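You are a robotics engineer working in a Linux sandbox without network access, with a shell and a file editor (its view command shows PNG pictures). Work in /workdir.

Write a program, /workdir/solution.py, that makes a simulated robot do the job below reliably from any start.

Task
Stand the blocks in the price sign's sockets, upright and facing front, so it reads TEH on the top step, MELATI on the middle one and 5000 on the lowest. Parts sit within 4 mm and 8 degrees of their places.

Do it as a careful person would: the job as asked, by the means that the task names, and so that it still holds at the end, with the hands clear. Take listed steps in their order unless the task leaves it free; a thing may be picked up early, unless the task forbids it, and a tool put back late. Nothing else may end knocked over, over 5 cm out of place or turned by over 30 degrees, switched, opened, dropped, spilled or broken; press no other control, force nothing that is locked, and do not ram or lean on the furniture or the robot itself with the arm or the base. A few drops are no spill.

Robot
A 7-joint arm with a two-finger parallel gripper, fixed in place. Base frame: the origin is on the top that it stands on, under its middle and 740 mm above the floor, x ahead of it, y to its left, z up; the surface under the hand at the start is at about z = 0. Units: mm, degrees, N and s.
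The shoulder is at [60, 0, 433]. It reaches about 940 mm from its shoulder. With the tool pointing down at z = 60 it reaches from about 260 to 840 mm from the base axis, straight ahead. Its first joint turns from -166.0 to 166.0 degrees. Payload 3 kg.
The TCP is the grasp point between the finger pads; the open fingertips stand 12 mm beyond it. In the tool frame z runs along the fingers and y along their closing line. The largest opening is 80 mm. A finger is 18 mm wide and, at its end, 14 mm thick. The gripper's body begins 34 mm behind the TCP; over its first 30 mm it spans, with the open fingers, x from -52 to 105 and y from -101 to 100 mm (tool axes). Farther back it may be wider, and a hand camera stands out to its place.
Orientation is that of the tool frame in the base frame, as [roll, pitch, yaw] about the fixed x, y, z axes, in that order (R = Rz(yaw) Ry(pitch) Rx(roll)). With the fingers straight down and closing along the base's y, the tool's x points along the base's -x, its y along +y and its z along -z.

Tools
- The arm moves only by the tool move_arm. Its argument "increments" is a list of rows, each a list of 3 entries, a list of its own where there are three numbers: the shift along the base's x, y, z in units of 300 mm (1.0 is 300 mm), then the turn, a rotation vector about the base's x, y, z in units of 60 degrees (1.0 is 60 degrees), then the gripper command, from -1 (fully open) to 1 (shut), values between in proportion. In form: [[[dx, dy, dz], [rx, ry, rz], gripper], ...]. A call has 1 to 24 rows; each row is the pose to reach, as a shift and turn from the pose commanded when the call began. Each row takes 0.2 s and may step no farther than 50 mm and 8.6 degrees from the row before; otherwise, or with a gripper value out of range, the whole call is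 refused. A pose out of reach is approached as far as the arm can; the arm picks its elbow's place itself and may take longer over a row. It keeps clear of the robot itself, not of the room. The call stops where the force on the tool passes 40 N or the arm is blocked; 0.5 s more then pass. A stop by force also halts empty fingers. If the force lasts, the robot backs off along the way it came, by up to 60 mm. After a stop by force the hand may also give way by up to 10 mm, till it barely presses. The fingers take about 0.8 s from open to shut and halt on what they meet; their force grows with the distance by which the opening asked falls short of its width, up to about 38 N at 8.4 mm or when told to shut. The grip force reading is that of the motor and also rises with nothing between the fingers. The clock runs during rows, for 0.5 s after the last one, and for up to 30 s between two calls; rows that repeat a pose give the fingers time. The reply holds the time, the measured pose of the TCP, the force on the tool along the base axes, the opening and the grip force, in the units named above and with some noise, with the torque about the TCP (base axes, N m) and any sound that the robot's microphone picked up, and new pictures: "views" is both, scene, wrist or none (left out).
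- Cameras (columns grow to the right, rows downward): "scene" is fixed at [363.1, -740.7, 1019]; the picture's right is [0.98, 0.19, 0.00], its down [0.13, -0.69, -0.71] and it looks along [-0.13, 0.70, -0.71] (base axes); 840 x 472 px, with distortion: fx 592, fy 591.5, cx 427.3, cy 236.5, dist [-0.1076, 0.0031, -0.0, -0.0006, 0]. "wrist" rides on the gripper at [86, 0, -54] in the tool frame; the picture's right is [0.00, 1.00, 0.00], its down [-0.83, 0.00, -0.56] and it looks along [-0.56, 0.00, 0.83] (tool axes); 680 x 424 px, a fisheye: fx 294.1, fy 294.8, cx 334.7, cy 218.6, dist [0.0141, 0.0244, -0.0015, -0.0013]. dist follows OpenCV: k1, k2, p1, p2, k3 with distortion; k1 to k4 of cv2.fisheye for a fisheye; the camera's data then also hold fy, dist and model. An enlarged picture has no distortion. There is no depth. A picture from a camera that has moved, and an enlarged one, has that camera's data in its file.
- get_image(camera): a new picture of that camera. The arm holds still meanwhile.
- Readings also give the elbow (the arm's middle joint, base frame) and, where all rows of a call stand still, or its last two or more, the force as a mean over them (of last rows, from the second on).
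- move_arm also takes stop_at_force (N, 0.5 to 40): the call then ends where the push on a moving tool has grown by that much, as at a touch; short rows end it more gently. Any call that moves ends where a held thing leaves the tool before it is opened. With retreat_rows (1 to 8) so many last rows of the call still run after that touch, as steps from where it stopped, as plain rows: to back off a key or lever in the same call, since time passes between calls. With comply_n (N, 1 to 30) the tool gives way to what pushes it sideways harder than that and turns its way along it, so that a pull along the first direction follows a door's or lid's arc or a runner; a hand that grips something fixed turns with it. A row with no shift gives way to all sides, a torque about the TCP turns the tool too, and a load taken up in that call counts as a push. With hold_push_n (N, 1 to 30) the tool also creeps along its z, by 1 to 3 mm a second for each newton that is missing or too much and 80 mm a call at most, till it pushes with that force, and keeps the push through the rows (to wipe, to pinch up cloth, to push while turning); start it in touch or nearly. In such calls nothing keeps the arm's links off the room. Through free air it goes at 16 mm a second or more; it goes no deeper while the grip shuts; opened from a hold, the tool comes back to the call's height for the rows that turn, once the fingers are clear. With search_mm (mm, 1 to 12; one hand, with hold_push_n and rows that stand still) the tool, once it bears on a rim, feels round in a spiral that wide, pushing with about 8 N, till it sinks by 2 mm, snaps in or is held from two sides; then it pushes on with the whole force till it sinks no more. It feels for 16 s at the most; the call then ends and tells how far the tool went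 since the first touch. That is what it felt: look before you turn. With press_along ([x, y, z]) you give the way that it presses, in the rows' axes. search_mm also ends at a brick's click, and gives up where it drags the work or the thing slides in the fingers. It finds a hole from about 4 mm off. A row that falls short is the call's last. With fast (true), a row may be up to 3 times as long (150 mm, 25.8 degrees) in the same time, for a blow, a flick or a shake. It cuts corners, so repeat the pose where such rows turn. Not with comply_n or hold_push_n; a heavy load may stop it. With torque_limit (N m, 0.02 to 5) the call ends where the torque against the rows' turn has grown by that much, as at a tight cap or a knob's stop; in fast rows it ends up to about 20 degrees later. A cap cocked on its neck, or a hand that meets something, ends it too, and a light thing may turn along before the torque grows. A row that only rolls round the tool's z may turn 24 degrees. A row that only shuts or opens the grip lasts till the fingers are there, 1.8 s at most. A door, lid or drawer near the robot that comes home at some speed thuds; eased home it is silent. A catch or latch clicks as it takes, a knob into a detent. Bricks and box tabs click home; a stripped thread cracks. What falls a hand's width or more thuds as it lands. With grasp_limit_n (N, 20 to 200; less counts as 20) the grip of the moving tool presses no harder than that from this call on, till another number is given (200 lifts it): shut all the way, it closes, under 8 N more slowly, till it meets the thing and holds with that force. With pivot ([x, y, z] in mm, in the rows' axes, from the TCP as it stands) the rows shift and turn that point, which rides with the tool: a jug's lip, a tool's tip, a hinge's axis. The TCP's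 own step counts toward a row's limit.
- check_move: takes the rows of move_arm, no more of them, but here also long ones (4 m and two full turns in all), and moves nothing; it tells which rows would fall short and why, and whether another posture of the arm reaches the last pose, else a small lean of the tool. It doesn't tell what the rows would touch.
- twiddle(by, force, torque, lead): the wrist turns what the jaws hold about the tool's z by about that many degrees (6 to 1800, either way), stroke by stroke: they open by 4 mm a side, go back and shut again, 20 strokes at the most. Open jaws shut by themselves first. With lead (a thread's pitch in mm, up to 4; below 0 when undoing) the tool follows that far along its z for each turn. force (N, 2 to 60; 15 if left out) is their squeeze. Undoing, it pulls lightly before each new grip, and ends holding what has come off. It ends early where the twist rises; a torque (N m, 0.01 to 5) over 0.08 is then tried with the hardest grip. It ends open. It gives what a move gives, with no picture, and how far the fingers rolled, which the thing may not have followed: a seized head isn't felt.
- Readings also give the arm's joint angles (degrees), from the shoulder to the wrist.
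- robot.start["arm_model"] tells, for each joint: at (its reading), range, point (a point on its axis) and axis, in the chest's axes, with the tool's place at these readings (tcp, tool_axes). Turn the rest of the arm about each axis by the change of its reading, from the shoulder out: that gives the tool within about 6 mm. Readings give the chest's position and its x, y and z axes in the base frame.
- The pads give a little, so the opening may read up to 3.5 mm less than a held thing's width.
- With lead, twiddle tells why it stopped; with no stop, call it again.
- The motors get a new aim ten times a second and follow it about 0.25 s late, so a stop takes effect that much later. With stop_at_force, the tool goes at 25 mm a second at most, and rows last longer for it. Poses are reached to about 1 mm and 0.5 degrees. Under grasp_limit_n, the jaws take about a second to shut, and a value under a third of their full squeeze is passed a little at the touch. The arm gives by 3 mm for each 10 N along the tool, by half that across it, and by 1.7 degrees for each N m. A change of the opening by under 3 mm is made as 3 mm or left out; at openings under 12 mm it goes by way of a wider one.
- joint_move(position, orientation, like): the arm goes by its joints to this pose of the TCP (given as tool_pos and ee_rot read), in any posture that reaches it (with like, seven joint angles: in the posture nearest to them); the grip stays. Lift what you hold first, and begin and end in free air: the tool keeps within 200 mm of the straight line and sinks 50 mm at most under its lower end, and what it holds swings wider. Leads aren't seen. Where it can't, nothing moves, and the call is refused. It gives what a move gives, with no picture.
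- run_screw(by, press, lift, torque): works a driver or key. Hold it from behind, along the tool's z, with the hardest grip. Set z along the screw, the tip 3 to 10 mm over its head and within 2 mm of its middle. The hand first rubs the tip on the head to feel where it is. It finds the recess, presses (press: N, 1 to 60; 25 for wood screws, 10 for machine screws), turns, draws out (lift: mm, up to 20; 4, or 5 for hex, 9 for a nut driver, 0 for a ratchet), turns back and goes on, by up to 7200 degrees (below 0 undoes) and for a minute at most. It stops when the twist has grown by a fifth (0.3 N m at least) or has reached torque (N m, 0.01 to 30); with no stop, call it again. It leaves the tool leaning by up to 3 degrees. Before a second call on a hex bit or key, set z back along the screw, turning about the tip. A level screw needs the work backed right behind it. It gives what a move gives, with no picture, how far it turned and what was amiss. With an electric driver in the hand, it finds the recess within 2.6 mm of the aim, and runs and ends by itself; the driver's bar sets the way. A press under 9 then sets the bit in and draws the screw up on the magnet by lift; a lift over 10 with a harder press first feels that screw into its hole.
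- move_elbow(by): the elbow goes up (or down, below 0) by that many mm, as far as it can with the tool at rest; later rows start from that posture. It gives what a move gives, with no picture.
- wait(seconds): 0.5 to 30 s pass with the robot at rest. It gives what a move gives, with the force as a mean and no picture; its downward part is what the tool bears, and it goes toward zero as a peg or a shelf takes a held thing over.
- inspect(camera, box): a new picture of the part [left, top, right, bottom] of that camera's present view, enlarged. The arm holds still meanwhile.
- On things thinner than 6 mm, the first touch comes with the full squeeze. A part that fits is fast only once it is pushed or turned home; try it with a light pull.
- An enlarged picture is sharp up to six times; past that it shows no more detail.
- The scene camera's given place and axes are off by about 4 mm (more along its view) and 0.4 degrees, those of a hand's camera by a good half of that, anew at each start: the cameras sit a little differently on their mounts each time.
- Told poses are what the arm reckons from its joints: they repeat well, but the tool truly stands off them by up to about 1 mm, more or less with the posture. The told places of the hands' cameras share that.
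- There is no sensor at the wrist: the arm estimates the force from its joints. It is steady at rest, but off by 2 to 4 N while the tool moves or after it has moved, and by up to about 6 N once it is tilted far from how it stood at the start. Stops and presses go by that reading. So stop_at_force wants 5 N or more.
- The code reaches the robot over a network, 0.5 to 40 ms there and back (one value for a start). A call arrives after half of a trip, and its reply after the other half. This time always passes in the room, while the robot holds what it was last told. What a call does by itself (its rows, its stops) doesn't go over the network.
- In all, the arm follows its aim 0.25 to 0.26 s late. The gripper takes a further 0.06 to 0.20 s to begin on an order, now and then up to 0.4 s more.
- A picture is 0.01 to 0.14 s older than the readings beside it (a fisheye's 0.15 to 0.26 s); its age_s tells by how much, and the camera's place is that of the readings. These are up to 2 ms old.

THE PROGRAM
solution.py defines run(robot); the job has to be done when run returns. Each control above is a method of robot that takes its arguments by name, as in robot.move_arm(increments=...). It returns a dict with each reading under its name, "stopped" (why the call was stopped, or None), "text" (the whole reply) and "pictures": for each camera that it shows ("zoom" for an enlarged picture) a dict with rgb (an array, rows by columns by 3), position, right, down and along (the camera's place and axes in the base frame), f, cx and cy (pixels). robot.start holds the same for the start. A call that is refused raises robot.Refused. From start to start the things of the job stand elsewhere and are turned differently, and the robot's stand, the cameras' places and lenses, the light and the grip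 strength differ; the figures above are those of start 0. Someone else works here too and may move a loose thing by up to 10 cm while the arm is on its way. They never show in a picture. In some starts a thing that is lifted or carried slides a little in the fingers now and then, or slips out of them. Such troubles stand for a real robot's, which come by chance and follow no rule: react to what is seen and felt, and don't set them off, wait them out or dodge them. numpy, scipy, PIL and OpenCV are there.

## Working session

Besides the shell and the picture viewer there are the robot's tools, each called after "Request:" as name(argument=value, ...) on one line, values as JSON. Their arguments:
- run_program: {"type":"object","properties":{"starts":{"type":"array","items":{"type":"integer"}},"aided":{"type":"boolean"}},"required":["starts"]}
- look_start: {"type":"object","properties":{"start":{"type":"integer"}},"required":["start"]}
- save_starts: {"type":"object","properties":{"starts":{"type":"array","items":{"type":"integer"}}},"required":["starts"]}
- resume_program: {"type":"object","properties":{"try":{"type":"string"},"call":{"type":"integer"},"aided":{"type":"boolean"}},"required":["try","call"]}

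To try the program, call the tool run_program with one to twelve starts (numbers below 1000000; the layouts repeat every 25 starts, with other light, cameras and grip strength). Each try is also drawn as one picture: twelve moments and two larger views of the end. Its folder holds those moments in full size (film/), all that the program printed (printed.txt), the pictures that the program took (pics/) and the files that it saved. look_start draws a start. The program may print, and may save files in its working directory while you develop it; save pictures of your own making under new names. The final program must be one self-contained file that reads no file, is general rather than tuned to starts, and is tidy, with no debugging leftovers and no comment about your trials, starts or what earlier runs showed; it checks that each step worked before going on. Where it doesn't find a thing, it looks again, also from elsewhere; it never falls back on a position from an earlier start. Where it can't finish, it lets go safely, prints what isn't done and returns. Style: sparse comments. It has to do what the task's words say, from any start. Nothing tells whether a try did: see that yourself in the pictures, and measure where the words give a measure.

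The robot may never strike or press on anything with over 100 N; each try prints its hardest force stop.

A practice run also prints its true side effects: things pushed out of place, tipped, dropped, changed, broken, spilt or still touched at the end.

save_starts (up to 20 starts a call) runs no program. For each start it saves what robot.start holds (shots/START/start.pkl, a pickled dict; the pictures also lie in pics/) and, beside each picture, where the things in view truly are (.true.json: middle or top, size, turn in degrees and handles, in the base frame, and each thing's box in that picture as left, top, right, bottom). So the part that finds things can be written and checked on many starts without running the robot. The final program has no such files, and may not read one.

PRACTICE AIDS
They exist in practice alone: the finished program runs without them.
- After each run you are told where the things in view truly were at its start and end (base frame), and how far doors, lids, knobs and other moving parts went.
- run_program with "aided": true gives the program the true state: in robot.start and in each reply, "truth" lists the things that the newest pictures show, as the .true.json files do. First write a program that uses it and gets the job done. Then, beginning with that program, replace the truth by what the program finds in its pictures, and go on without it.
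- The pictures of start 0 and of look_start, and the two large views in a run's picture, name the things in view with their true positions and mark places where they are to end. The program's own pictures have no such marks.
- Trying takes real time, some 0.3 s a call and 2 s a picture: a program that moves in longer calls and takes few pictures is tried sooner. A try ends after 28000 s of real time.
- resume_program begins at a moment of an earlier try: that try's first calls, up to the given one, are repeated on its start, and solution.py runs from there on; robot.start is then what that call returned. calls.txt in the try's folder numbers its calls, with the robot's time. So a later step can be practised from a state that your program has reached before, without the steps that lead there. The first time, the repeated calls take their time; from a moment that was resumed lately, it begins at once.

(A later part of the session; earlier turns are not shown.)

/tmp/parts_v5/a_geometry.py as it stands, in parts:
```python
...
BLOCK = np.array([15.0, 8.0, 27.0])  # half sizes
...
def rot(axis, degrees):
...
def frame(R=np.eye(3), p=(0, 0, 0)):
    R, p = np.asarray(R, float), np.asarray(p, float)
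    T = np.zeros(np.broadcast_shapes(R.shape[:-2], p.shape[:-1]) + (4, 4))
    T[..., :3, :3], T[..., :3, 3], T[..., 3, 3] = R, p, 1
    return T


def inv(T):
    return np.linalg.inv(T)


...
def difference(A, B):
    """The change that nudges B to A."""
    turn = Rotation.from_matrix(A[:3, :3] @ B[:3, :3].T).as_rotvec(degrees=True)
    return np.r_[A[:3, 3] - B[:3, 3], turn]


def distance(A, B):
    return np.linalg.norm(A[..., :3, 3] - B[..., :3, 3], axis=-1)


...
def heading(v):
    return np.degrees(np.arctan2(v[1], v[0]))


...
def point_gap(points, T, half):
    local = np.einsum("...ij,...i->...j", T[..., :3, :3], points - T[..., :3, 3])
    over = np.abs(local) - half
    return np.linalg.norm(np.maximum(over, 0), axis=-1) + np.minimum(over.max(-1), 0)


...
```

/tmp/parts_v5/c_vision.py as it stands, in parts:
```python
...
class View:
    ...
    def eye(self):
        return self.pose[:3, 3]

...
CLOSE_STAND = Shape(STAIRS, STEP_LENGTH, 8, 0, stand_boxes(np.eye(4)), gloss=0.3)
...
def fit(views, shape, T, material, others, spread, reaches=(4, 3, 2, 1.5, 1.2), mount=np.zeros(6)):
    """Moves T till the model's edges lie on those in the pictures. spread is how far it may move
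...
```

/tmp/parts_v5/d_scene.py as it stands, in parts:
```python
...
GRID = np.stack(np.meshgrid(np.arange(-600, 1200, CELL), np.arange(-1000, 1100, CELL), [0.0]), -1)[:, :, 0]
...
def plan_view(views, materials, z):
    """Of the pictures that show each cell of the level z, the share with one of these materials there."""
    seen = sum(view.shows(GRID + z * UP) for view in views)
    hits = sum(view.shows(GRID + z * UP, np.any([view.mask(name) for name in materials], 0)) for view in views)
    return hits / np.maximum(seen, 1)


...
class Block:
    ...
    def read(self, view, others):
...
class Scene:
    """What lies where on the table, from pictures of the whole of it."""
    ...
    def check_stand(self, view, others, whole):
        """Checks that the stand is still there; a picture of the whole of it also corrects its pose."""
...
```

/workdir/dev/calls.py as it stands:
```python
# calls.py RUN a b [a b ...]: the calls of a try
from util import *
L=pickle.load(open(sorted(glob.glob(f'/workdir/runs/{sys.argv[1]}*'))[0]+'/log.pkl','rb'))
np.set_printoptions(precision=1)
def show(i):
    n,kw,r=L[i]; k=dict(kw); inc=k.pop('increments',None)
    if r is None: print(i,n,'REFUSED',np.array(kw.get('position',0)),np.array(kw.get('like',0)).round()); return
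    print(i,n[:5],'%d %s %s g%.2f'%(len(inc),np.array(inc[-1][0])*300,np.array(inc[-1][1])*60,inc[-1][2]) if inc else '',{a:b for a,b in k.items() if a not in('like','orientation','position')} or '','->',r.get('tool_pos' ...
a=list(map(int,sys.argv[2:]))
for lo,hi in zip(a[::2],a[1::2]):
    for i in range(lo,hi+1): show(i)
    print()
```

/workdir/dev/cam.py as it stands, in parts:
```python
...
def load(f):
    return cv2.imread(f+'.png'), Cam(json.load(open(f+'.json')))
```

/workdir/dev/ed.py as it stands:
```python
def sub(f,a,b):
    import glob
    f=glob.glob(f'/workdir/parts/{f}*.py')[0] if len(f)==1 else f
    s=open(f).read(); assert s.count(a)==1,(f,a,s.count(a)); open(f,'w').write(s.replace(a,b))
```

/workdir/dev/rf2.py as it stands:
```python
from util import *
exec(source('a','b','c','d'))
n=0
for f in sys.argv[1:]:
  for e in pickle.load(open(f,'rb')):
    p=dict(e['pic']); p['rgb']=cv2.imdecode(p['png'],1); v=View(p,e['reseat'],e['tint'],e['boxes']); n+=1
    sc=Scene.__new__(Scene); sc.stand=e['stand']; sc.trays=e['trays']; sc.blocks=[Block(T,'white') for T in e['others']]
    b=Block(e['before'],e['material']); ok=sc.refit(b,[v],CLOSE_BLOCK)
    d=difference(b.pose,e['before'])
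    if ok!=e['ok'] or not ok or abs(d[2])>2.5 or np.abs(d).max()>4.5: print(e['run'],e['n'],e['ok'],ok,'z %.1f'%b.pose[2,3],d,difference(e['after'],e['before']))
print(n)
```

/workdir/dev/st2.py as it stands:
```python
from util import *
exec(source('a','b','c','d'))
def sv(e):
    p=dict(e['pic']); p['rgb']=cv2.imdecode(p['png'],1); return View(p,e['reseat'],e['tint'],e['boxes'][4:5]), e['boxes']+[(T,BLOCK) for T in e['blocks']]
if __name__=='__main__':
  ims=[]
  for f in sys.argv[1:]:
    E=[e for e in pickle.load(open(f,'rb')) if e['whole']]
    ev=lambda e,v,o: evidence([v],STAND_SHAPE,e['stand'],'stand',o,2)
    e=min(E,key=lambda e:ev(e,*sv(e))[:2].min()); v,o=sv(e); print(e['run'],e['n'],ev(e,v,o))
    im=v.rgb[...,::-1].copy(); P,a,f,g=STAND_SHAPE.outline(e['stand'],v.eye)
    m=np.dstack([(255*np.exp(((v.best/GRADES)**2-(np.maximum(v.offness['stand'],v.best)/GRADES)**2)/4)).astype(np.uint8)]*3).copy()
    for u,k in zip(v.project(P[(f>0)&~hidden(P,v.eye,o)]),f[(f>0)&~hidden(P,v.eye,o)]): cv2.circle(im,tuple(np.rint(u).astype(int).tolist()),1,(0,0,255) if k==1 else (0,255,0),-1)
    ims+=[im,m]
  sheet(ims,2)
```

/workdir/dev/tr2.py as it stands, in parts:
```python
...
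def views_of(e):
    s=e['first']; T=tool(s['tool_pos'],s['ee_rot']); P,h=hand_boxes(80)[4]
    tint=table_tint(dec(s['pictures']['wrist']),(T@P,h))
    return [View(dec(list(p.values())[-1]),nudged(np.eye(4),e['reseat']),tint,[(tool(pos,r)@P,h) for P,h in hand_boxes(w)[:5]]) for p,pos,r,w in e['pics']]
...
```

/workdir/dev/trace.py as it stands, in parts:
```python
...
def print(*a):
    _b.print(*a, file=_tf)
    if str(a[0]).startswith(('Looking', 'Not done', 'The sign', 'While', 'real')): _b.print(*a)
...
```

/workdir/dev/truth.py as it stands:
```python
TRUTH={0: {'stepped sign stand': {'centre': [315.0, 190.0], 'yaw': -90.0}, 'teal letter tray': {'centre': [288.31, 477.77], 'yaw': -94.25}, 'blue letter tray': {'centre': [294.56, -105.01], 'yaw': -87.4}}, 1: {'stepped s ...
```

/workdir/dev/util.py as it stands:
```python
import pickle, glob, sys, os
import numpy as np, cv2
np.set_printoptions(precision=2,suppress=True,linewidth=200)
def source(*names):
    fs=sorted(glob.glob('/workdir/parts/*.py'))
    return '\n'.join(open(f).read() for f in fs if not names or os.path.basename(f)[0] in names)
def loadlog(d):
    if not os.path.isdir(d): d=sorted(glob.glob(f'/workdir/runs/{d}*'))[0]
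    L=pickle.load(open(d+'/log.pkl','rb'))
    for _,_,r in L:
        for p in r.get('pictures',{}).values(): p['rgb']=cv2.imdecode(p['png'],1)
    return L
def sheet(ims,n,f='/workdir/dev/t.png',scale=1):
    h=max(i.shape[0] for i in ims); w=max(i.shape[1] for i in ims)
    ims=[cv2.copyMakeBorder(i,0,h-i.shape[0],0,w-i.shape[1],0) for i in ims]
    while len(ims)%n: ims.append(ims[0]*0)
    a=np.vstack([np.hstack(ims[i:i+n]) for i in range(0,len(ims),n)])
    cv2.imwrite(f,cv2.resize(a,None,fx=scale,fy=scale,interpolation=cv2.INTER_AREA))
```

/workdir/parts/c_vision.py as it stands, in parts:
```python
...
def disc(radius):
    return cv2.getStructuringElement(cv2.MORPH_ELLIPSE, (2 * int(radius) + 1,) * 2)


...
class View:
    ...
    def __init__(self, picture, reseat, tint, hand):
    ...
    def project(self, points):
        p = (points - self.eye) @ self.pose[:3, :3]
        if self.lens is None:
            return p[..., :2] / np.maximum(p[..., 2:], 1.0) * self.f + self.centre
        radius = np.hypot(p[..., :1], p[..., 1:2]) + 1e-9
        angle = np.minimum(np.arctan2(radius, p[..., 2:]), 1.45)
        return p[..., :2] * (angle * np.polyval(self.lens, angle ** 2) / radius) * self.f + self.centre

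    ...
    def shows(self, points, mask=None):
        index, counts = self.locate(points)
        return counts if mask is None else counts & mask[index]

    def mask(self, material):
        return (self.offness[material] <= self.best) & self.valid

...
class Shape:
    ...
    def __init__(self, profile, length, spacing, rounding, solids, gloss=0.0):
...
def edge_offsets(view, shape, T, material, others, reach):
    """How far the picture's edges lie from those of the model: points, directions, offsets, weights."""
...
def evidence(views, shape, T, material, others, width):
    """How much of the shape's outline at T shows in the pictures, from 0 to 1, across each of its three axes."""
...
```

```bash
cd /workdir/dev; cat > st7.py <<'E'
from st2 import *
ims=[]
for e in pickle.load(open(sys.argv[1],'rb')):
    if not e['whole']: continue
    v,o=sv(e); T=fit([v],CLOSE_STAND,e['stand'],'stand',o,[3,3,0,0,0,1.5]); ev=evidence([v],CLOSE_STAND,T,'stand',o,2)
    print(e['n'],e['stand'][:2,3],difference(inv(e['stand'])@T,np.eye(4))[[0,1,5]],ev)
    if ev[:2].min()<.6:
        k=2; im=cv2.resize(v.rgb[...,::-1],None,fx=k,fy=k,interpolation=cv2.INTER_CUBIC); P,a,of,w=edge_offsets(v,CLOSE_STAND,T,'stand',o,6)
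        for u,u2,ww in zip(v.project(P),v.project(P+a*of[:,None]),w):
            cv2.circle(im,tuple(np.rint((u+.5)*k-.5).astype(int).tolist()),2,(0,0,255),-1)
            if ww>.1*w.max(): cv2.circle(im,tuple(np.rint((u2+.5)*k-.5).astype(int).tolist()),1,(0,255,0),-1)
        ims.append(im)
sheet(ims,1)
E
python3 st7.py st_029_start209.pkl; python3 -c "
from truth import TRUTH; print(TRUTH[9]['stepped sign stand'])"
```

```text
41 [570.88 115.7 ] [ 0.14  0.58 -0.37] [0.96 0.95 0.98]
52 [570.33 115.66] [ 0.2  -0.09  0.1 ] [0.97 0.98 0.98]
61 [570.26 116.03] [-0.2   0.5   0.25] [0.96 0.97 0.96]
68 [569.78 115.59] [-0.25 -0.26 -0.03] [0.97 0.98 0.98]
77 [570.05 115.55] [-0.5   0.18  0.05] [0.93 0.97 0.96]
84 [570.28 114.91] [0.16 0.36 0.01] [0.94 0.97 0.96]
107 [569.93 114.67] [ 0.08 -0.26 -0.01] [0.91 0.96 0.96]
114 [570.07 114.82] [-0.09 -0.08 -0.03] [0.9  0.97 0.93]
123 [570.12 114.7 ] [ 0.68 -0.72  0.24] [0.95 0.96 0.94]
130 [570.3  115.87] [-0.2   0.23 -0.  ] [0.91 0.94 0.91]
139 [570.27 115.81] [-0.24  0.11 -0.04] [0.96 0.95 0.95]
146 [570.25 115.76] [-0.3  -0.08  0.04] [0.91 0.93 0.93]
155 [570.49 115.74] [-0.05 -0.01 -0.17] [0.87 0.91 0.91]
162 [570.51 115.96] [-0.23 -0.04  0.06] [0.88 0.89 0.92]
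176 [570.66 116.05] [-0.56  0.45  0.09] [0.92 0.89 0.95]
212 [570.93 115.56] [-0.11  0.55 -0.23] [0.9  0.88 0.93]
219 [570.64 115.23] [-0.09  0.15 -0.01] [0.94 0.85 0.95]
228 [570.64 115.06] [-0.4  -0.13  0.07] [0.92 0.86 0.91]
235 [570.93 115.06] [0.13 0.35 0.02] [0.93 0.81 0.92]
244 [570.77 114.83] [ 0.15  1.03 -0.3 ] [0.94 0.92 0.89]
251 [569.96 114.27] [-0.06 -0.5   0.17] [0.92 0.84 0.83]
262 [570.49 114.3 ] [ 0.55 -0.74  0.12] [0.88 0.88 0.89]
269 [570.71 115.67] [0.5  0.08 0.09] [0.91 0.9  0.92]
282 [570.44 116.18] [0.35 0.29 0.15] [0.88 0.86 0.84]
289 [570.34 116.27] [ 0.19  0.37 -0.12] [0.9  0.9  0.89]
298 [570.04 116.5 ] [-0.48  0.24 -0.01] [0.91 0.86 0.85]
305 [570.26 115.84] [ 0.44  0.12 -0.03] [0.91 0.91 0.91]
{'centre': [571.0, 116.0], 'yaw': 126.0}Traceback (most recent call last):
  File "/workdir/dev/st7.py", line 13, in <module>
    sheet(ims,1)
    ~~~~~^^^^^^^
  File "/workdir/dev/util.py", line 14, in sheet
    h=max(i.shape[0] for i in ims); w=max(i.shape[1] for i in ims)
ValueError: max() iterable argument is empty
```

View /workdir/dev/t.png

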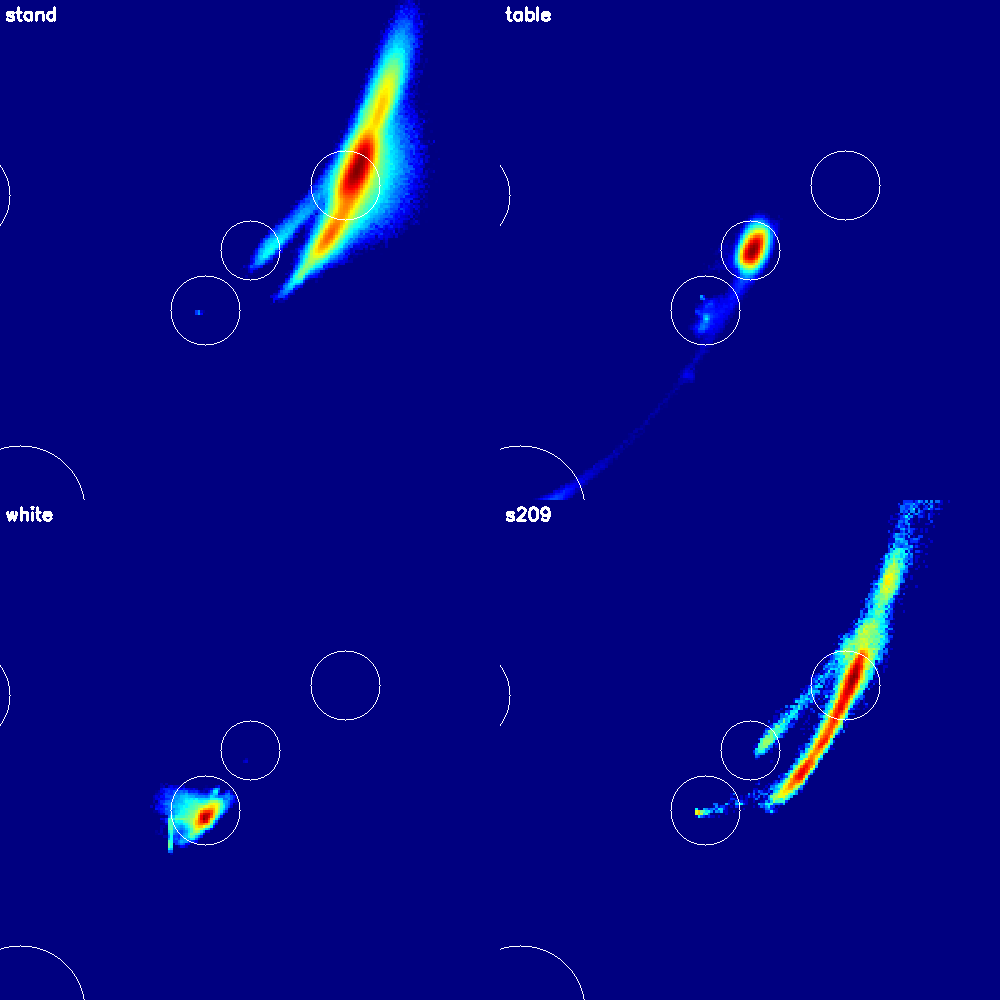

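```bash
cd /workdir/dev; for f in st_029_start213.pkl st_028_start1018.pkl st_028_start1045.pkl; do echo $f; python3 st7.py $f 2>/dev/null | awk '/\[0\.[0-6]/||/ 0\.[0-6][0-9]* +0\.[0-9]* *\]$/' | grep -E '\] \[0\.[0-6][0-9 ]* 0\.[0-9 ]* 0\.[0-9 ]*\]$|\] \[0\.[0-9 ]* 0\.[0-6][0-9 ]* 0\.[0-9 ]*\]$'; done; cd ..; python3 dev/sum.py 029_start213 028_start1018 028_start1045 | grep -v held
```

```text
st_029_start213.pkl
st_028_start1018.pkl
st_028_start1045.pkl
82 [391.23  32.78] [ 0.79 -0.55 -0.09] [0.7  0.33 0.45]
===== 029_start213 refused 8 looks 17 surveys 4
      None 0.76 [248.2  33.9  33.3] y95.0 up[-0.04, -0.0, 1.0] k=None
[212] let_go block off [ 0.3 -0.3  5.   0.  -0.2 -0.1] force [0.2, -1.1, 1.1] press True
[241]   refit T False [0. 0. 0. 0. 0. 0.] ev [0.84, 0.61, 0.57]
   after [219] pick t=438 T [247.  35.  31.] cost 105 x [0. 0. 8.] tilt 10 play 16 q [-44.  18.  63. 158. 150. -27.  42
Looking again: a block didn't stay where it was put.
The sign reads TEH MELATI 5000.
real 1063 s, cpu 90 s, 276 MB
===== 028_start1018 refused 5 looks 7 surveys 3
[62] pick t=134 0 [256.  20.  31.] cost 115 x [ 0.   6.5 21. ] tilt 30 play 16 q [ 14. -11. -10. 171.  -1.  50.   3.] rest [500. 340.  27.] y-45.0 up[0.0, 0.0, 1.0]
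   after [158] pick t=328 T [322. 582.  31.] cost 25 y [ 0.  0. 21.] tilt 0 play 16 q [ 65.  33.   1. 107.  -1.  40. -1
Looking again: the stand is no longer where it was.
The sign reads TEH MELATI 5000.
real 844 s, cpu 62 s, 223 MB
===== 028_start1045 refused 2 looks 12 surveys 3
   after [121] pick t=249 L [681. 296.  31.] cost 28 y [ 6.  0. 15.] tilt 0 play 16 q [ 25.  40.  -0.  96.   0.  44. -1
Looking again: the block has slipped out of the fingers.
[201] pick t=407 A [ 165. -180.   31.] cost 126 x [ 0.   6.5 21. ] tilt 30 play 16 q [-53.  -9.  -2. 169. -10.  50.  -6.] rest [ 520. -180.   27.] y-90.0 up[0.0, 0.0, 1.0]
The sign reads TEH MELATI 5000.
real 932 s, cpu 82 s, 281 MB
```

View /workdir/dev/t.png

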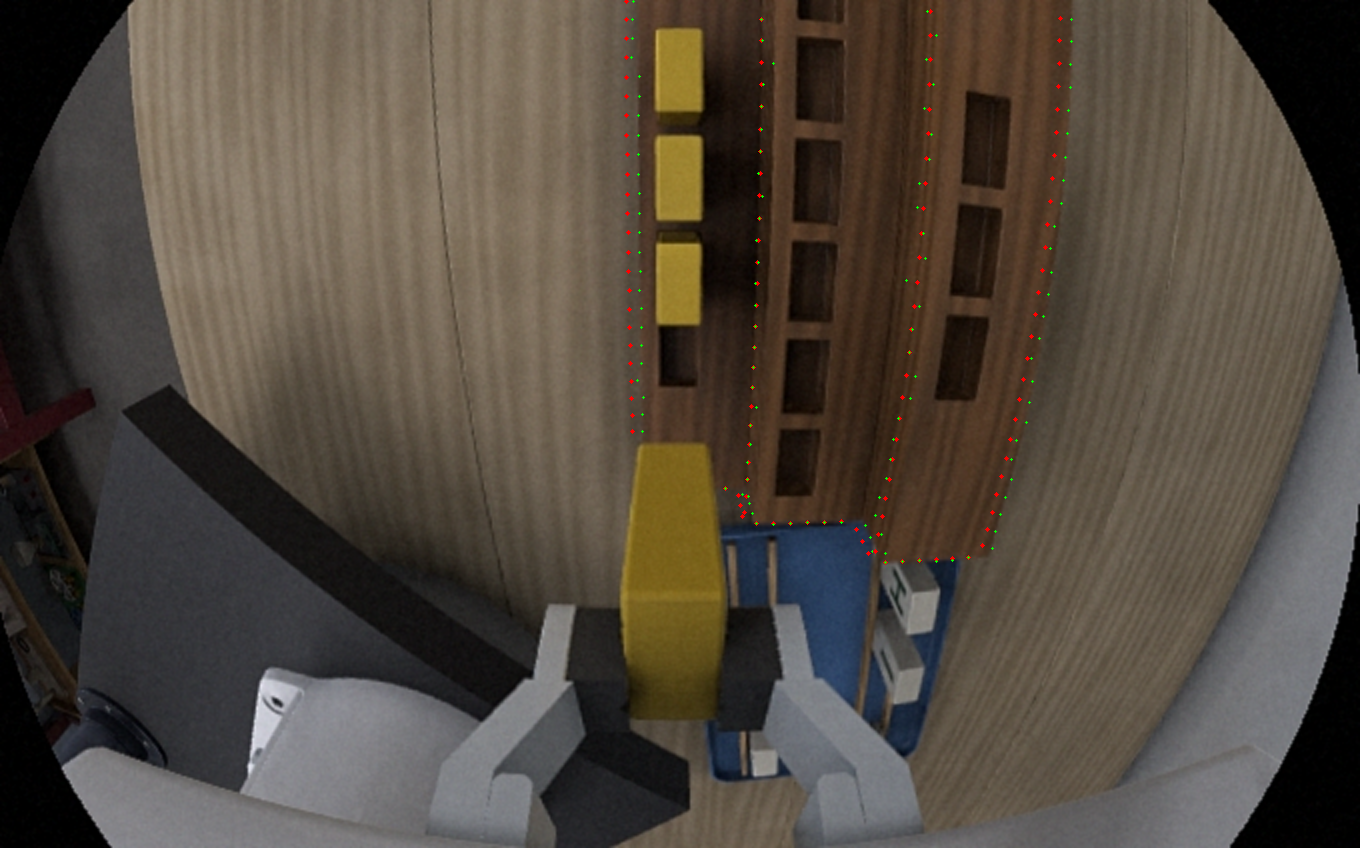

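```bash
cd /workdir/dev; python3 calls.py 028_start1045 68 92; sed -n '/^\[[6789][0-9]\]/p' ../runs/028_start1045/trace.txt | cut -c1-160; python3 st7.py st_028_start1045.pkl | head -12;  python3 -c "
from truth import TRUTH; print(TRUTH[20]['stepped sign stand'])"
```

```text
68 move_ 1 [-0. -0. -7.] [-0. -0. -0.] g1.00 {'stop_at_force': 9.0} -> [337.5, 61.1, 78.9] F [0.0, -0.6, 2.0] w 16.0 q [ 99  53 -54 158 109  43 -99]   
69 move_ 5 [  0.    0.  -18.5] [-0. -0. -0.] g1.00 {'stop_at_force': 18.0} -> [337.3, 61.2, 61.8] F [0.1, 0.6, 6.6] w 16.0 q [  96   56  -51  156  112   44 -101]   
70 move_ 1 [0. 0. 0.] [0. 0. 0.] g0.40  -> [337.2, 61.1, 61.7] F [0.4, -0.4, 2.8] w 24.0 q [  96   56  -51  156  112   44 -101]   
71 move_ 6 [  0.    0.  142.5] [0. 0. 0.] g0.40  -> [336.5, 61.0, 202.8] F [1.4, -0.9, -1.1] w 24.0 q [130  42 -95 170  75  44 -79]   
72 move_ 1 [0. 0. 0.] [0. 0. 0.] g0.40 {'views': 'wrist'} -> [336.8, 61.2, 202.7] F [1.4, -0.7, -0.9] w 24.0 q [130  42 -95 170  75  44 -79]   
73 move_ 1 [0. 0. 0.] [0. 0. 0.] g0.20  -> [336.8, 61.2, 202.6] F [1.3, -0.6, -0.9] w 32.0 q [130  42 -95 170  75  44 -79]   
74 joint   -> [398.2, -249.0, 229.7] F [-0.2, 0.7, 0.6] w 32.0 q [  32    6  -62  151  -46   31 -125] like [  35    6  -65  151  -45   31 -126]  
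75 joint   -> [124.6, -229.0, 206.1] F [3.2, -0.7, 1.0] w 32.0 q [ -62   11  -26  151 -156  -29 -160] like [ -63   11  -25  151 -156  -29 -159]  
76 move_ 1 [0. 0. 0.] [0. 0. 0.] g0.20 {'views': 'wrist'} -> [124.9, -229.3, 205.9] F [3.2, -0.7, 0.9] w 32.0 q [ -62   11  -26  151 -156  -29 -159]   
77 move_ 7 [  -1.    -0.3 -151. ] [ 0.   0.  -0.1] g0.20 {'stop_at_force': 9.0} -> [124.0, -229.2, 55.0] F [1.3, -0.9, 2.8] w 32.0 q [ -98   38    3  146 -136   -6 -189]   
78 move_ 1 [0. 0. 0.] [0. 0. 0.] g1.00  -> [124.3, -229.7, 55.0] F [1.4, -0.8, 1.6] w 15.5 q [ -98   38    3  146 -136   -6 -189]   
79 move_ 7 [  0.  -0. 151.] [0. 0. 0.] g1.00  -> [124.1, -229.1, 206.0] F [1.2, -1.0, -1.1] w 15.2 q [ -62   11  -26  151 -156  -29 -160]   
80 joint   -> [266.3, -127.1, 231.1] F [0.4, -1.8, -0.2] w 15.2 q [ -34    1  -13  155 -157  -26 -115] like [ -43    1   -4  155 -158  -26 -114]  
81 joint   -> [305.8, 31.8, 205.9] F [1.0, -1.1, 0.2] w 15.2 q [ -14    1    4  160 -148  -15  -85] like [ -26    1   16  160 -148  -15  -84]  
82 move_ 1 [0. 0. 0.] [0. 0. 0.] g1.00 {'views': 'wrist'} -> [305.8, 31.7, 205.9] F [1.2, -2.2, 0.3] w 15.2 q [ -14    1    4  160 -148  -15  -84]   
83 move_ 5 [   1.    -2.8 -117. ] [-0.  0.  1.] g1.00 {'stop_at_force': 9.0} -> [306.4, 28.5, 88.5] F [1.7, -1.0, 2.0] w 15.2 q [ -58   34   35  158 -139   14 -114]   
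84 move_ 1 [0. 0. 0.] [0. 0. 0.] g1.00 {'views': 'wrist'} -> [306.5, 28.4, 88.7] F [1.6, -1.0, 2.0] w 15.2 q [ -58   34   35  158 -139   14 -114]   
85 move_ 1 [ 0. -0. -7.] [-0.  0. -0.] g1.00 {'stop_at_force': 9.0} -> [306.2, 28.5, 82.4] F [0.7, -2.1, 2.4] w 15.2 q [ -58   36   34  158 -140   14 -114]   
86 move_ 5 [  0.    0.  -18.5] [ 0. -0. -0.] g1.00 {'stop_at_force': 18.0} -> [306.7, 28.1, 64.6] F [0.5, -1.0, 4.9] w 15.5 q [ -58   40   33  156 -142   17 -114]   
87 move_ 1 [0. 0. 0.] [0. 0. 0.] g0.40  -> [306.2, 27.9, 63.8] F [0.0, 0.3, 1.5] w 24.2 q [ -58   40   33  156 -142   17 -114]   
88 move_ 6 [  0.    0.  142.5] [0. 0. 0.] g0.40  -> [306.5, 28.6, 206.5] F [1.2, -0.6, -0.8] w 24.2 q [  -7    1   -4  160 -148  -16  -87]   
89 move_ 1 [0. 0. 0.] [0. 0. 0.] g0.40 {'views': 'wrist'} -> [306.5, 28.4, 206.1] F [1.3, -0.6, -0.6] w 24.2 q [  -7    1   -4  160 -148  -16  -86]   
90 move_ 1 [0. 0. 0.] [0. 0. 0.] g0.20  -> [306.5, 28.4, 206.1] F [1.2, -0.6, -0.7] w 32.2 q [  -7    1   -4  160 -148  -16  -86]   
91 joint   -> [686.3, 193.4, 196.6] F [0.7, -1.3, 0.7] w 32.2 q [ 14  36   3 103  -3  41 -20] like [ 15  36   2 103  -2  41 -21]  
92 move_ 1 [0. 0. 0.] [0. 0. 0.] g0.20 {'views': 'wrist'} -> [686.3, 193.1, 196.8] F [0.8, -1.3, 0.8] w 32.2 q [ 14  36   3 103  -3  41 -21]   

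[65]   held True vs picked [ 0. -0.  0.  0. -0.  0.] ev [0.86, 0.96, 0.88]
[65]   stand [0.9 2.1 0.1] ev [0.96, 0.89, 0.91]
[67]   held True vs picked [ 0.  0.  0. -0.  0.  0.] ev [0.94, 0.98, 0.87]
[67]   stand [0. 0. 0.] ev [0.88, 0.92, 0.89]
[69] let_go block off [ 0.3  0.2 -0.3  0.2 -0.1 -0.2] force [0.1, 0.6, 6.6] press False
[72]   stand [ 0.   0.2 -0. ] ev [0.98, 0.95, 0.95]
[72]   refit 0 True [-0.   0.1 -0.   0.  -0.   0.5] ev [0.98, 0.94, 0.95]
[72] pick t=150 0 [ 129. -225.   31.] cost 153 y [ 6.  0. 24.] tilt 10 play 16 q [ -63.   11.  -25.  151. -156.  -29. -159.] rest None
[76]   refit 0 True [-1.  -0.3  0.   0.   0.  -0.1] ev [0.98, 0.98, 0.96]
[82]   held True vs picked [ 0. -0.  0. -0. -0.  0.] ev [0.93, 1.0, 0.93]
[82]   stand [ 1.  -1.2  1. ] ev [0.81, 0.61, 0.63]
[84]   held True vs picked [ 0. -0. -0.  0.  0. -0.] ev [0.92, 0.99, 0.95]
[84]   stand [0. 0. 0.] ev [0.79, 0.72, 0.88]
[86] let_go block off [ 0.  -0.4 -0.4  0.1 -0.1 -0.1] force [0.5, -1.0, 4.9] press False
[89]   stand [ 1.6 -1.9 -1. ] ev [0.97, 0.97, 0.96]
[89]   refit 0 True [-0.3  0.  -0.  -0.   0.  -0.2] ev [0.97, 0.93, 0.93]
[89] pick t=188 M [686. 193.  31.] cost 24 y [ 0.  0. 15.] tilt 0 play 16 q [ 15.  36.   2. 103.  -2.  41. -21.] rest None
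[92]   refit M True [-2.2  0.8  0.   0.   0.  -1. ] ev [0.99, 1.0, 0.98]
[98]   held True vs picked [ 0.  0. -0. -0.  0.  0.] ev [0.95, 0.96, 0.92]
[98]   stand [-2.4  0.9  0. ] ev [0.96, 0.91, 0.94]
33 [390.78  31.27] [-0.04  0.21  0.22] [0.91 0.89 0.93]
40 [390.95  31.01] [ 0.34 -0.12 -0.19] [0.92 0.93 0.94]
48 [390.7   30.55] [-0.12 -0.52  0.03] [0.94 0.91 0.94]
55 [390.55  30.75] [-0.11 -0.18  0.01] [0.96 0.93 0.96]
65 [390.24  30.54] [-2.06 -0.94  0.12] [0.94 0.89 0.91]
72 [391.18  32.6 ] [-0.12 -0.21 -0.02] [0.96 0.93 0.95]
82 [391.23  32.78] [ 0.79 -0.55 -0.09] [0.7  0.33 0.45]
89 [392.22  31.56] [ 0.48  2.33 -1.08] [0.96 0.96 0.96]
98 [393.86  29.7 ] [ 1.03 -2.4   0.  ] [0.96 0.9  0.93]
105 [391.47  30.64] [ 0.25 -0.72 -0.09] [0.96 0.92 0.94]
114 [390.81  30.89] [ 0.34 -0.39 -0.05] [0.94 0.9  0.94]
121 [390.32  30.91] [-0.17  0.45 -0.14] [0.95 0.92 0.95]
{'centre': [391.0, 30.0], 'yaw': -137.0}
```

```bash
cd /workdir/dev; cat > st8.py <<'E'
from st2 import *
rows=[]; low=[]; rng=np.random.default_rng(0)
sp=[3,3,0,0,0,1.5]
def m0(v,T,o): return fit([v],CLOSE_STAND,T,'stand',o,sp)
def m1(v,T,o): return max((fit([v],CLOSE_STAND,T,'stand',o,sp,(*r,4,3,2,1.5,1.2)) for r in ((),(12,8,6))),key=lambda P:evidence([v],CLOSE_STAND,P,'stand',o,1.2).mean())
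def m2(v,T,o): return fit([v],CLOSE_STAND,T,'stand',o,sp,(10,7,5,4,3,2,1.5,1.2))
for f in sys.argv[1:]:
  for e in pickle.load(open(f,'rb')):
    v,o=sv(e)
    if not e['whole']:
        T=m0(v,e['stand'],o); T2=m0(v,e['stand']@frame(p=rot(2,rng.uniform(0,360))@[rng.uniform(10,100),0,0]),o); low.append([evidence([v],CLOSE_STAND,T,'stand',o,2)[:2].min(),evidence([v],CLOSE_STAND,T2,'stand',o,2)[:2].min()]); continue
    r=[]; moves=[np.zeros(3)]+[rot(2,a)@[d,0,0] for d in (3,5,8,15,40) for a in (rng.uniform(0,360),)]
    for m in (m0,m1,m2):
        out=[]
        for mv in moves:
            T=m(v,e['stand']@frame(p=mv),o)
            if not out: T0=T
            out.append((evidence([v],CLOSE_STAND,T,'stand',o,2)[:2].min(),distance(T,T0),distance(T,e['stand'])))
        r.append(out)
    rows.append(r)
A=np.array(rows); print(len(A)); low=np.array(low); print('low',np.percentile(low[:,0],[0,2,5,10,50]),np.percentile(low[:,1],[10,50,75,90,100]))
for s in range(3):
    print('true',np.percentile(A[:,s,0,0],[0,2,5,10,50]),'shift',np.percentile(A[:,s,0,2],[50,90,100]),'caught',(A[:,s,1:,1]<1).mean(0))
    w=A[:,s,1:].reshape(-1,3); w=w[w[:,1]>1.5]; print('  wrong',len(w),np.percentile(w[:,0],[50,90,95,99,100]))
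E
(python3 st8.py st_027*.pkl st_028_start1012.pkl > /tmp/a.txt &) ; python3 st8.py st_029*.pkl st_028_start1018.pkl st_028_start1045.pkl; sleep 15; cat /tmp/a.txt
```

```text
105
low [0.6  0.69 0.71 0.74 0.87] [0.08 0.18 0.27 0.39 0.64]
true [0.33 0.81 0.84 0.86 0.91] shift [0.42 1.05 2.61] caught [0.88 0.35 0.01 0.   0.  ]
  wrong 387 [0.21 0.42 0.58 0.88 0.93]
true [0.8  0.83 0.84 0.86 0.91] shift [0.42 1.08 3.97] caught [0.9  0.65 0.37 0.   0.  ]
  wrong 305 [0.25 0.49 0.71 0.89 0.95]
true [0.8  0.83 0.84 0.86 0.91] shift [0.41 1.13 3.96] caught [0.9  0.63 0.35 0.   0.  ]
  wrong 309 [0.24 0.51 0.7  0.88 0.94]
113
low [0.46 0.59 0.68 0.75 0.82] [0.09 0.19 0.28 0.37 0.69]
true [0.79 0.81 0.81 0.84 0.88] shift [0.38 0.81 1.57] caught [0.88 0.25 0.   0.   0.  ]
  wrong 424 [0.22 0.5  0.62 0.91 0.95]
true [0.8  0.81 0.82 0.83 0.88] shift [0.39 0.84 1.57] caught [0.87 0.62 0.31 0.   0.  ]
  wrong 334 [0.27 0.69 0.83 0.92 0.95]
true [0.79 0.81 0.81 0.83 0.88] shift [0.39 0.84 1.58] caught [0.86 0.59 0.29 0.   0.  ]
  wrong 335 [0.25 0.66 0.81 0.91 0.92]
```

```bash
cd /workdir/dev; cat > st9.py <<'E'
from st2 import *
rows=[]
def mk(sp,re): return lambda v,T,o: fit([v],CLOSE_STAND,T,'stand',o,[sp,sp,0,0,0,sp/2],re)
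ms=[mk(3,(4,3,2,1.5,1.2)),mk(3,(10,7,5,4,3,2,1.5,1.2)),mk(8,(10,7,5,4,3,2,1.5,1.2)),mk(8,(14,10,7,5,4,3,2,1.5,1.2))]
moves=[[0,0,0]]+[[d,0,0] for d in (-8,-5,5,8)]+[[0,d,0] for d in (-8,-5,5,8)]
for f in sys.argv[1:]:
  for e in pickle.load(open(f,'rb')):
    if not e['whole']: continue
    v,o=sv(e); r=[]
    for m in ms:
        out=[]
        for mv in moves:
            T=m(v,e['stand']@frame(p=mv),o)
            if not out: T0=T
            out.append((evidence([v],CLOSE_STAND,T,'stand',o,2)[:2].min(),distance(T,T0),distance(T,e['stand'])))
        r.append(out)
    rows.append(r)
A=np.array(rows); print(len(A))
for s in range(len(ms)):
    print('true',np.percentile(A[:,s,0,0],[0,5,50]),'shift',np.percentile(A[:,s,0,2],[50,90,100]),'\n   med',np.median(A[:,s,1:,1],0),'\n   p90',np.percentile(A[:,s,1:,1],90,axis=0))
E
(python3 st9.py st_027*.pkl > /tmp/a.txt &) ; python3 st9.py st_029*.pkl st_028_start1045.pkl; sleep 15; cat /tmp/a.txt
```

```text
79
true [0.33 0.84 0.91] shift [0.45 1.05 2.61] 
   med [7.96 4.83 4.45 7.94 7.07 5.15 4.61 8.54] 
   p90 [8.58 5.53 5.41 8.57 8.99 5.7  8.3  8.72]
true [0.81 0.84 0.91] shift [0.46 1.16 3.96] 
   med [7.87 1.8  1.95 7.63 0.37 0.22 0.24 0.81] 
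   p90 [8.55 5.29 5.16 8.27 0.97 0.42 0.5  8.67]
true [0.79 0.84 0.91] shift [0.49 1.28 4.11] 
   med [0.18 0.12 0.1  0.19 0.08 0.06 0.06 0.13] 
   p90 [0.6  0.42 0.39 0.62 0.16 0.15 0.16 8.71]
true [0.81 0.84 0.91] shift [0.49 1.3  4.12] 
   med [0.19 0.11 0.11 0.18 0.07 0.06 0.06 0.1 ] 
   p90 [0.65 0.49 0.41 0.56 0.14 0.13 0.15 6.  ]
84
true [0.79 0.82 0.88] shift [0.38 0.79 1.57] 
   med [7.96 4.75 4.41 7.95 6.67 5.27 4.22 8.62] 
   p90 [8.56 5.54 5.33 8.41 8.69 5.93 8.28 8.85]
true [0.79 0.81 0.89] shift [0.37 0.84 1.58] 
   med [7.57 1.27 1.88 7.59 0.89 0.47 0.35 8.44] 
   p90 [8.38 5.02 5.18 8.37 2.36 0.83 0.63 8.77]
true [0.8  0.82 0.89] shift [0.45 1.05 1.9 ] 
   med [0.23 0.16 0.12 0.19 0.12 0.08 0.1  8.5 ] 
   p90 [1.17 0.5  0.54 1.04 0.44 0.21 0.18 8.82]
true [0.8  0.82 0.89] shift [0.46 0.99 1.89] 
   med [0.22 0.12 0.11 0.2  0.12 0.09 0.07 0.12] 
   p90 [0.99 0.49 0.42 0.87 0.26 0.21 0.19 8.31]
```

```bash
cd /workdir/dev; python3 - <<'E'
from ed import sub
sub('d','''        others = others + [(block.pose, BLOCK) for block in self.blocks]
        T = fit([view], CLOSE_STAND, self.stand, "stand", others, [3, 3, 0, 0, 0, 1.5])
        if evidence([view], CLOSE_STAND, T, "stand", others, 2)[:2].min() < (0.45 if whole else 0.2):
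''','''        model = "stand", others + [(block.pose, BLOCK) for block in self.blocks]
        guesses = [self.stand]
        if whole:
            guesses.append(fit([view], CLOSE_STAND, self.stand, *model, [8, 8, 0, 0, 0, 4], (14, 10, 7, 5, 4)))
        T = max((fit([view], CLOSE_STAND, guess, *model, [3, 3, 0, 0, 0, 1.5]) for guess in guesses),
                key=lambda pose: evidence([view], CLOSE_STAND, pose, *model, 1.2).mean())
        if evidence([view], CLOSE_STAND, T, *model, 2)[:2].min() < (0.58 if whole else 0.3):
''')
E
cat > st10.py <<'E'
from st2 import *
rows=[]; rng=np.random.default_rng(0)
for f in sys.argv[1:]:
  for e in pickle.load(open(f,'rb')):
    v,o=sv(e); out=[]
    for d in (0,3,5,8,12,20,50)[:7 if e['whole'] else 1]:
        sc=Scene.__new__(Scene); sc.stand=e['stand']@frame(p=rot(2,rng.uniform(0,360))@[d,0,0]); sc.trays=[]; sc.blocks=[]
        try: sc.check_stand(v,o,e['whole']); ok=1
        except Trouble: ok=0
        if d==0:
            T0=sc.stand
            if not ok or distance(T0,e['stand'])>2: print(e['run'],e['n'],ok,distance(T0,e['stand']))
        out.append((ok,distance(sc.stand,T0)))
    if e['whole']: rows.append(out)
A=np.array(rows); print('right',((A[...,0]>0)&(A[...,1]<1.2)).mean(0),'refused',(A[...,0]==0).mean(0),'wrong',((A[...,0]>0)&(A[...,1]>=1.2)).mean(0))
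E
(python3 st10.py st_027*.pkl st_028_start1012.pkl > /tmp/a.txt; python3 rf2.py rf_*.pkl >> /tmp/a.txt ) & python3 st10.py st_029*.pkl st_028_start1018.pkl st_028_start1045.pkl; wait; cat /tmp/a.txt
```

```text
028_start1045 65 1 2.264340186041415
028_start1045 82 1 4.1652166482865045
028_start1045 89 1 2.568444171300611
028_start1045 98 1 2.614092938233074
028_start1045 223 1 2.6027351826179275
right [1.   1.   0.99 0.95 0.89 0.28 0.  ] refused [0.   0.   0.   0.04 0.1  0.72 1.  ] wrong [0.   0.   0.01 0.01 0.01 0.   0.  ]
027_start1016 160 1 2.019230139258558
right [1.   0.96 0.94 0.9  0.88 0.29 0.  ] refused [0.   0.01 0.   0.07 0.11 0.7  1.  ] wrong [0.   0.03 0.06 0.03 0.01 0.01 0.  ]
021_start107 241 False True z 27.0 [-0.65 -0.44 -0.    0.   -0.    0.1 ] [0. 0. 0. 0. 0. 0.]
021_start107 281 False True z 27.0 [-1.24  0.2  -1.14 -0.43  0.23  0.04] [0. 0. 0. 0. 0. 0.]
021_start120 107 True True z 31.0 [-0.82  0.18 -2.66  0.67  3.85 -1.92] [-0.8   0.19 -2.66  0.67  3.85 -1.91]
021_start120 181 True True z 73.0 [-4.61  0.97 -0.    0.   -0.   -1.13] [-4.12  1.43 -0.15  0.59 -0.86 -0.98]
021_start120 329 False True z 27.0 [-3.77 -0.01 -0.   -0.   -0.   -0.31] [0. 0. 0. 0. 0. 0.]
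021_start124 51 True True z 31.0 [-1.05 -0.19 -2.65  1.79  1.33 -0.51] [-1.04 -0.11 -2.65  1.8   1.32 -0.96]
023_start128 190 True True z 31.0 [ 0.39 -0.35 -4.86 -1.03  0.75  1.09] [ 0.39 -0.35 -4.86 -1.03  0.75  1.09]
023_start128 224 False True z 105.0 [-0.29  0.2   0.    0.   -0.    0.03] [0. 0. 0. 0. 0. 0.]
027_start1014 244 False False z 31.0 [0. 0. 0. 0. 0. 0.] [0. 0. 0. 0. 0. 0.]
027_start1015 171 True True z 31.0 [ 0.08  0.12 -3.13  1.82  1.32  0.43] [ 0.02 -0.46 -3.13  1.81  1.32  0.82]
027_start1016 102 True True z 31.0 [ 0.18 -0.49 -2.55  0.42  2.27 -0.74] [ 0.21 -0.53 -2.55  0.43  2.27 -1.21]
027_start1017 26 True True z 31.0 [ 0.12 -0.28 -2.53 -1.63  3.58  0.23] [ 0.12 -0.28 -2.53 -1.63  3.58  0.23]
411
```

```bash
cd /workdir/dev; cat > st11.py <<'E'
from tr2 import *
import tr2
if sys.argv[1]=='old':
    exec('\n'.join(open(f).read() for f in sorted(glob.glob('/workdir/dev/parts_v5/[a-d]*.py'))),tr2.__dict__); globals().update(tr2.__dict__)
D=pickle.load(open('/tmp/tr.pkl','rb')); rows={}
for (run,a),e in D.items():
    k=next(j for j,p in enumerate(e['pics']) if 'zoom' in p[0]); F=views_of(dict(e,pics=e['pics'][:k-2],reseat=np.zeros(6))); t=TRUTH[int(run.split('start')[1])%25]['stepped sign stand']
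    sc=Scene(F,[]); rows[run,a]=[np.linalg.norm(sc.stand[:2,3]-t['centre']),abs((heading(sc.stand[:,0])-t['yaw']+180)%360-180),cv2.contourArea(sc.table)/1e6,point_gap(np.zeros(3),*sc.room[3]),(sc.bare&sc.on_table).sum()*25/1e6]
pickle.dump(rows,open(f'/tmp/st11_{sys.argv[1]}.pkl','wb'))
E
python3 st11.py old & python3 st11.py new; wait; python3 - <<'E'
import pickle,numpy as np
np.set_printoptions(precision=2,suppress=True,linewidth=200)
a,b=[pickle.load(open(f'/tmp/st11_{k}.pkl','rb')) for k in ('old','new')]
for d in (a,b): print(np.percentile(list(d.values()),[0,50,90,100],axis=0).T.round(2).tolist())
for k in a:
    if (np.abs(np.subtract(a[k],b[k]))>[3,3,.05,15,.05]).any(): print(k,np.array(a[k]),np.array(b[k]))
E
```

```text
[[0.21, 1.81, 4.53, 8.77], [0.01, 0.35, 0.61, 1.55], [0.77, 1.09, 1.11, 1.13], [629.33, 680.0, 685.0, 690.12], [0.53, 0.77, 0.81, 0.82]]
[[0.07, 1.79, 4.66, 769.79], [0.03, 0.36, 0.6, 96.56], [0.77, 1.09, 1.11, 1.13], [629.33, 680.0, 685.0, 690.12], [0.53, 0.77, 0.8, 0.81]]
('022_start104', 273) [  2.12   1.27   1.11 682.36   0.81] [769.79  96.56   1.11 682.36   0.81]
('029_start213', 0) [  1.89   0.31   0.79 680.     0.58] [  1.67   0.3    1.08 680.     0.77]
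('029_start219', 65) [  5.21   0.57   1.09 681.22   0.78] [  1.36   0.7    1.09 681.22   0.78]
('029_start219', 329) [  1.97   0.01   1.09 681.15   0.73] [  5.42   0.48   1.09 681.15   0.73]
```

```bash
cd /workdir/dev; cat > st12.py <<'E'
from tr2 import *
D=pickle.load(open('/tmp/tr.pkl','rb')); ims=[]
for key in [('022_start104', 273)]:
    e=D[key]; k=next(j for j,p in enumerate(e['pics']) if 'zoom' in p[0]); F=views_of(dict(e,pics=e['pics'][:k-2],reseat=np.zeros(6)))
    for v in F:
        m=np.zeros_like(v.rgb); m[v.mask('stand')]=(0,0,255); m[v.mask('table')]=(0,160,0); ims+=[v.rgb[...,::-1].copy(),m]
sheet(ims,2,scale=.8)
R=[]
for (run,a),e in D.items():
    k=next(j for j,p in enumerate(e['pics']) if 'zoom' in p[0]); F=views_of(dict(e,pics=e['pics'][:k-2],reseat=np.zeros(6))); t=TRUTH[int(run.split('start')[1])%25]['stepped sign stand']
    sc=Scene.__new__(Scene); sc.find=lambda *a:np.eye(4); sc.__init__(F,[])
    cells=(plan_view(F,['stand'],10)>=.5)&sc.on_table; c=cv2.morphologyEx(cv2.morphologyEx(cells.astype(np.uint8),cv2.MORPH_CLOSE,disc(3)),cv2.MORPH_OPEN,disc(4))
    n,lab,st,ce=cv2.connectedComponentsWithStats(c); near=[np.linalg.norm(np.median(GRID[lab==i],axis=0)[:2]-t['centre'])<150 for i in range(1,n)]
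    R.append((run[9:],a,max([s for s,k in zip(st[1:,4],near) if k],default=0),max([s for s,k in zip(st[1:,4],near) if not k],default=0),round(cv2.contourArea(sc.table)/1e6,2)))
print(' '.join('%s/%d:%d,%d,%.2f'%r for r in R if r[3]>200 or r[2]<1000 or r[4]<1))
E
python3 st12.py
```

```text
114/0:2088,377,1.11 114/261:1960,446,1.11 100/0:2144,337,1.13 100/243:2031,279,1.13 104/0:1921,839,1.11 104/273:653,749,1.11 110/0:1942,829,1.09 1016/252:1442,250,1.12 112/266:849,167,1.03 1019/246:2249,0,0.77 1022/0:1986,206,1.11 1022/224:1934,201,1.11 1022/381:1548,357,1.11 1045/0:1857,369,1.10 1045/127:1694,551,1.10 1045/282:733,634,1.10 209/317:1402,0,0.99 213/241:2193,839,1.13 221/0:2675,397,1.00 221/25:2661,380,1.00 221/265:2391,369,1.00
```

View /workdir/dev/t.png

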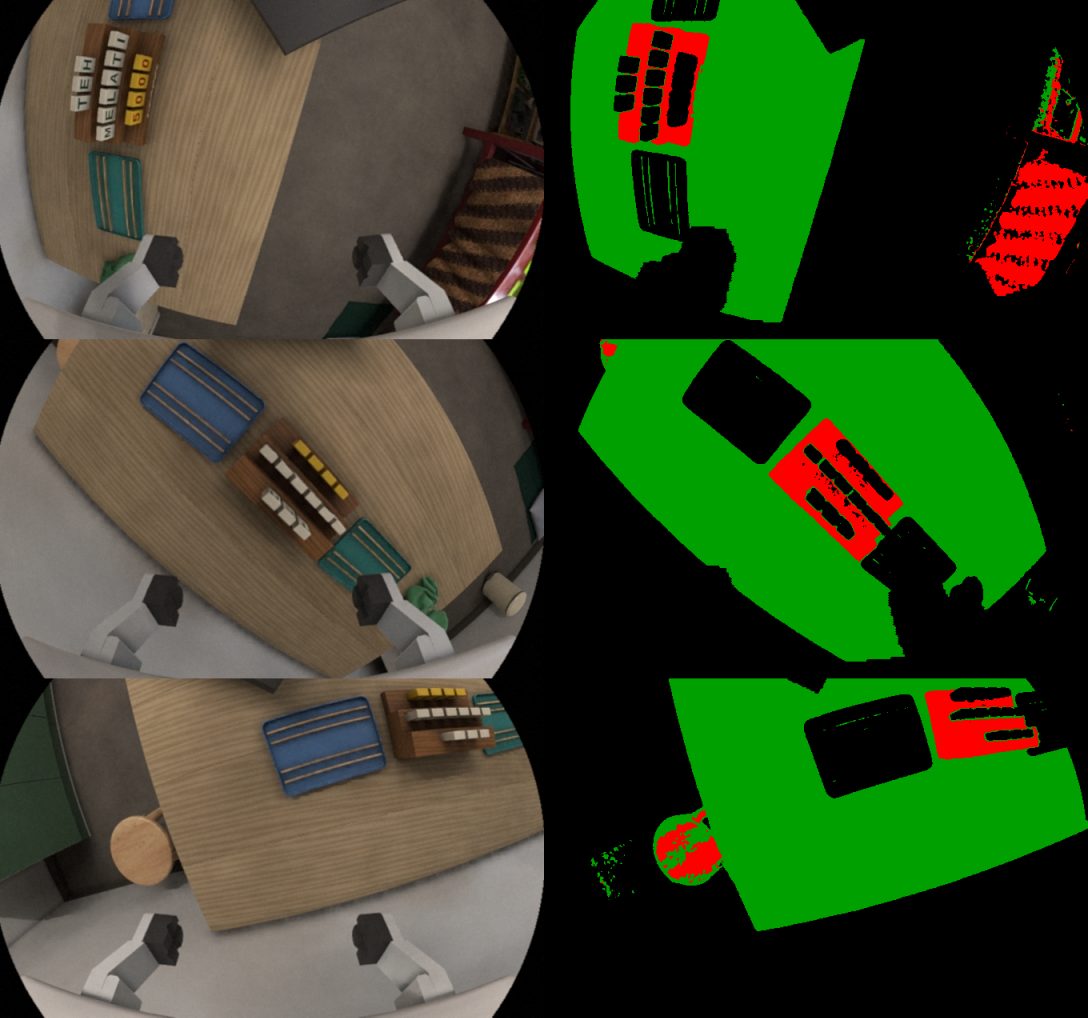

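```bash
cd /workdir/dev; cat > st13.py <<'E'
from tr2 import *
D=pickle.load(open('/tmp/tr.pkl','rb')); ims=[]
for key in [('028_start1019',246),('029_start213',0),('029_start209',317),('029_start221',0),('022_start104',273),('027_start112',266),('029_start223',0),('028_start1045',282)]:
    e=D[key]; k=next(j for j,p in enumerate(e['pics']) if 'zoom' in p[0]); F=views_of(dict(e,pics=e['pics'][:k-2],reseat=np.zeros(6)))
    m=np.dstack([plan_view(F,n,0)*255 for n in (['teal','blue'],['table'],['stand'])]).astype(np.uint8); m[sum(v.shows(GRID) for v in F)==0]=90
    ims.append(m)
sheet(ims,4,scale=.9)
E
python3 st13.py
```

```text
(no output)
```

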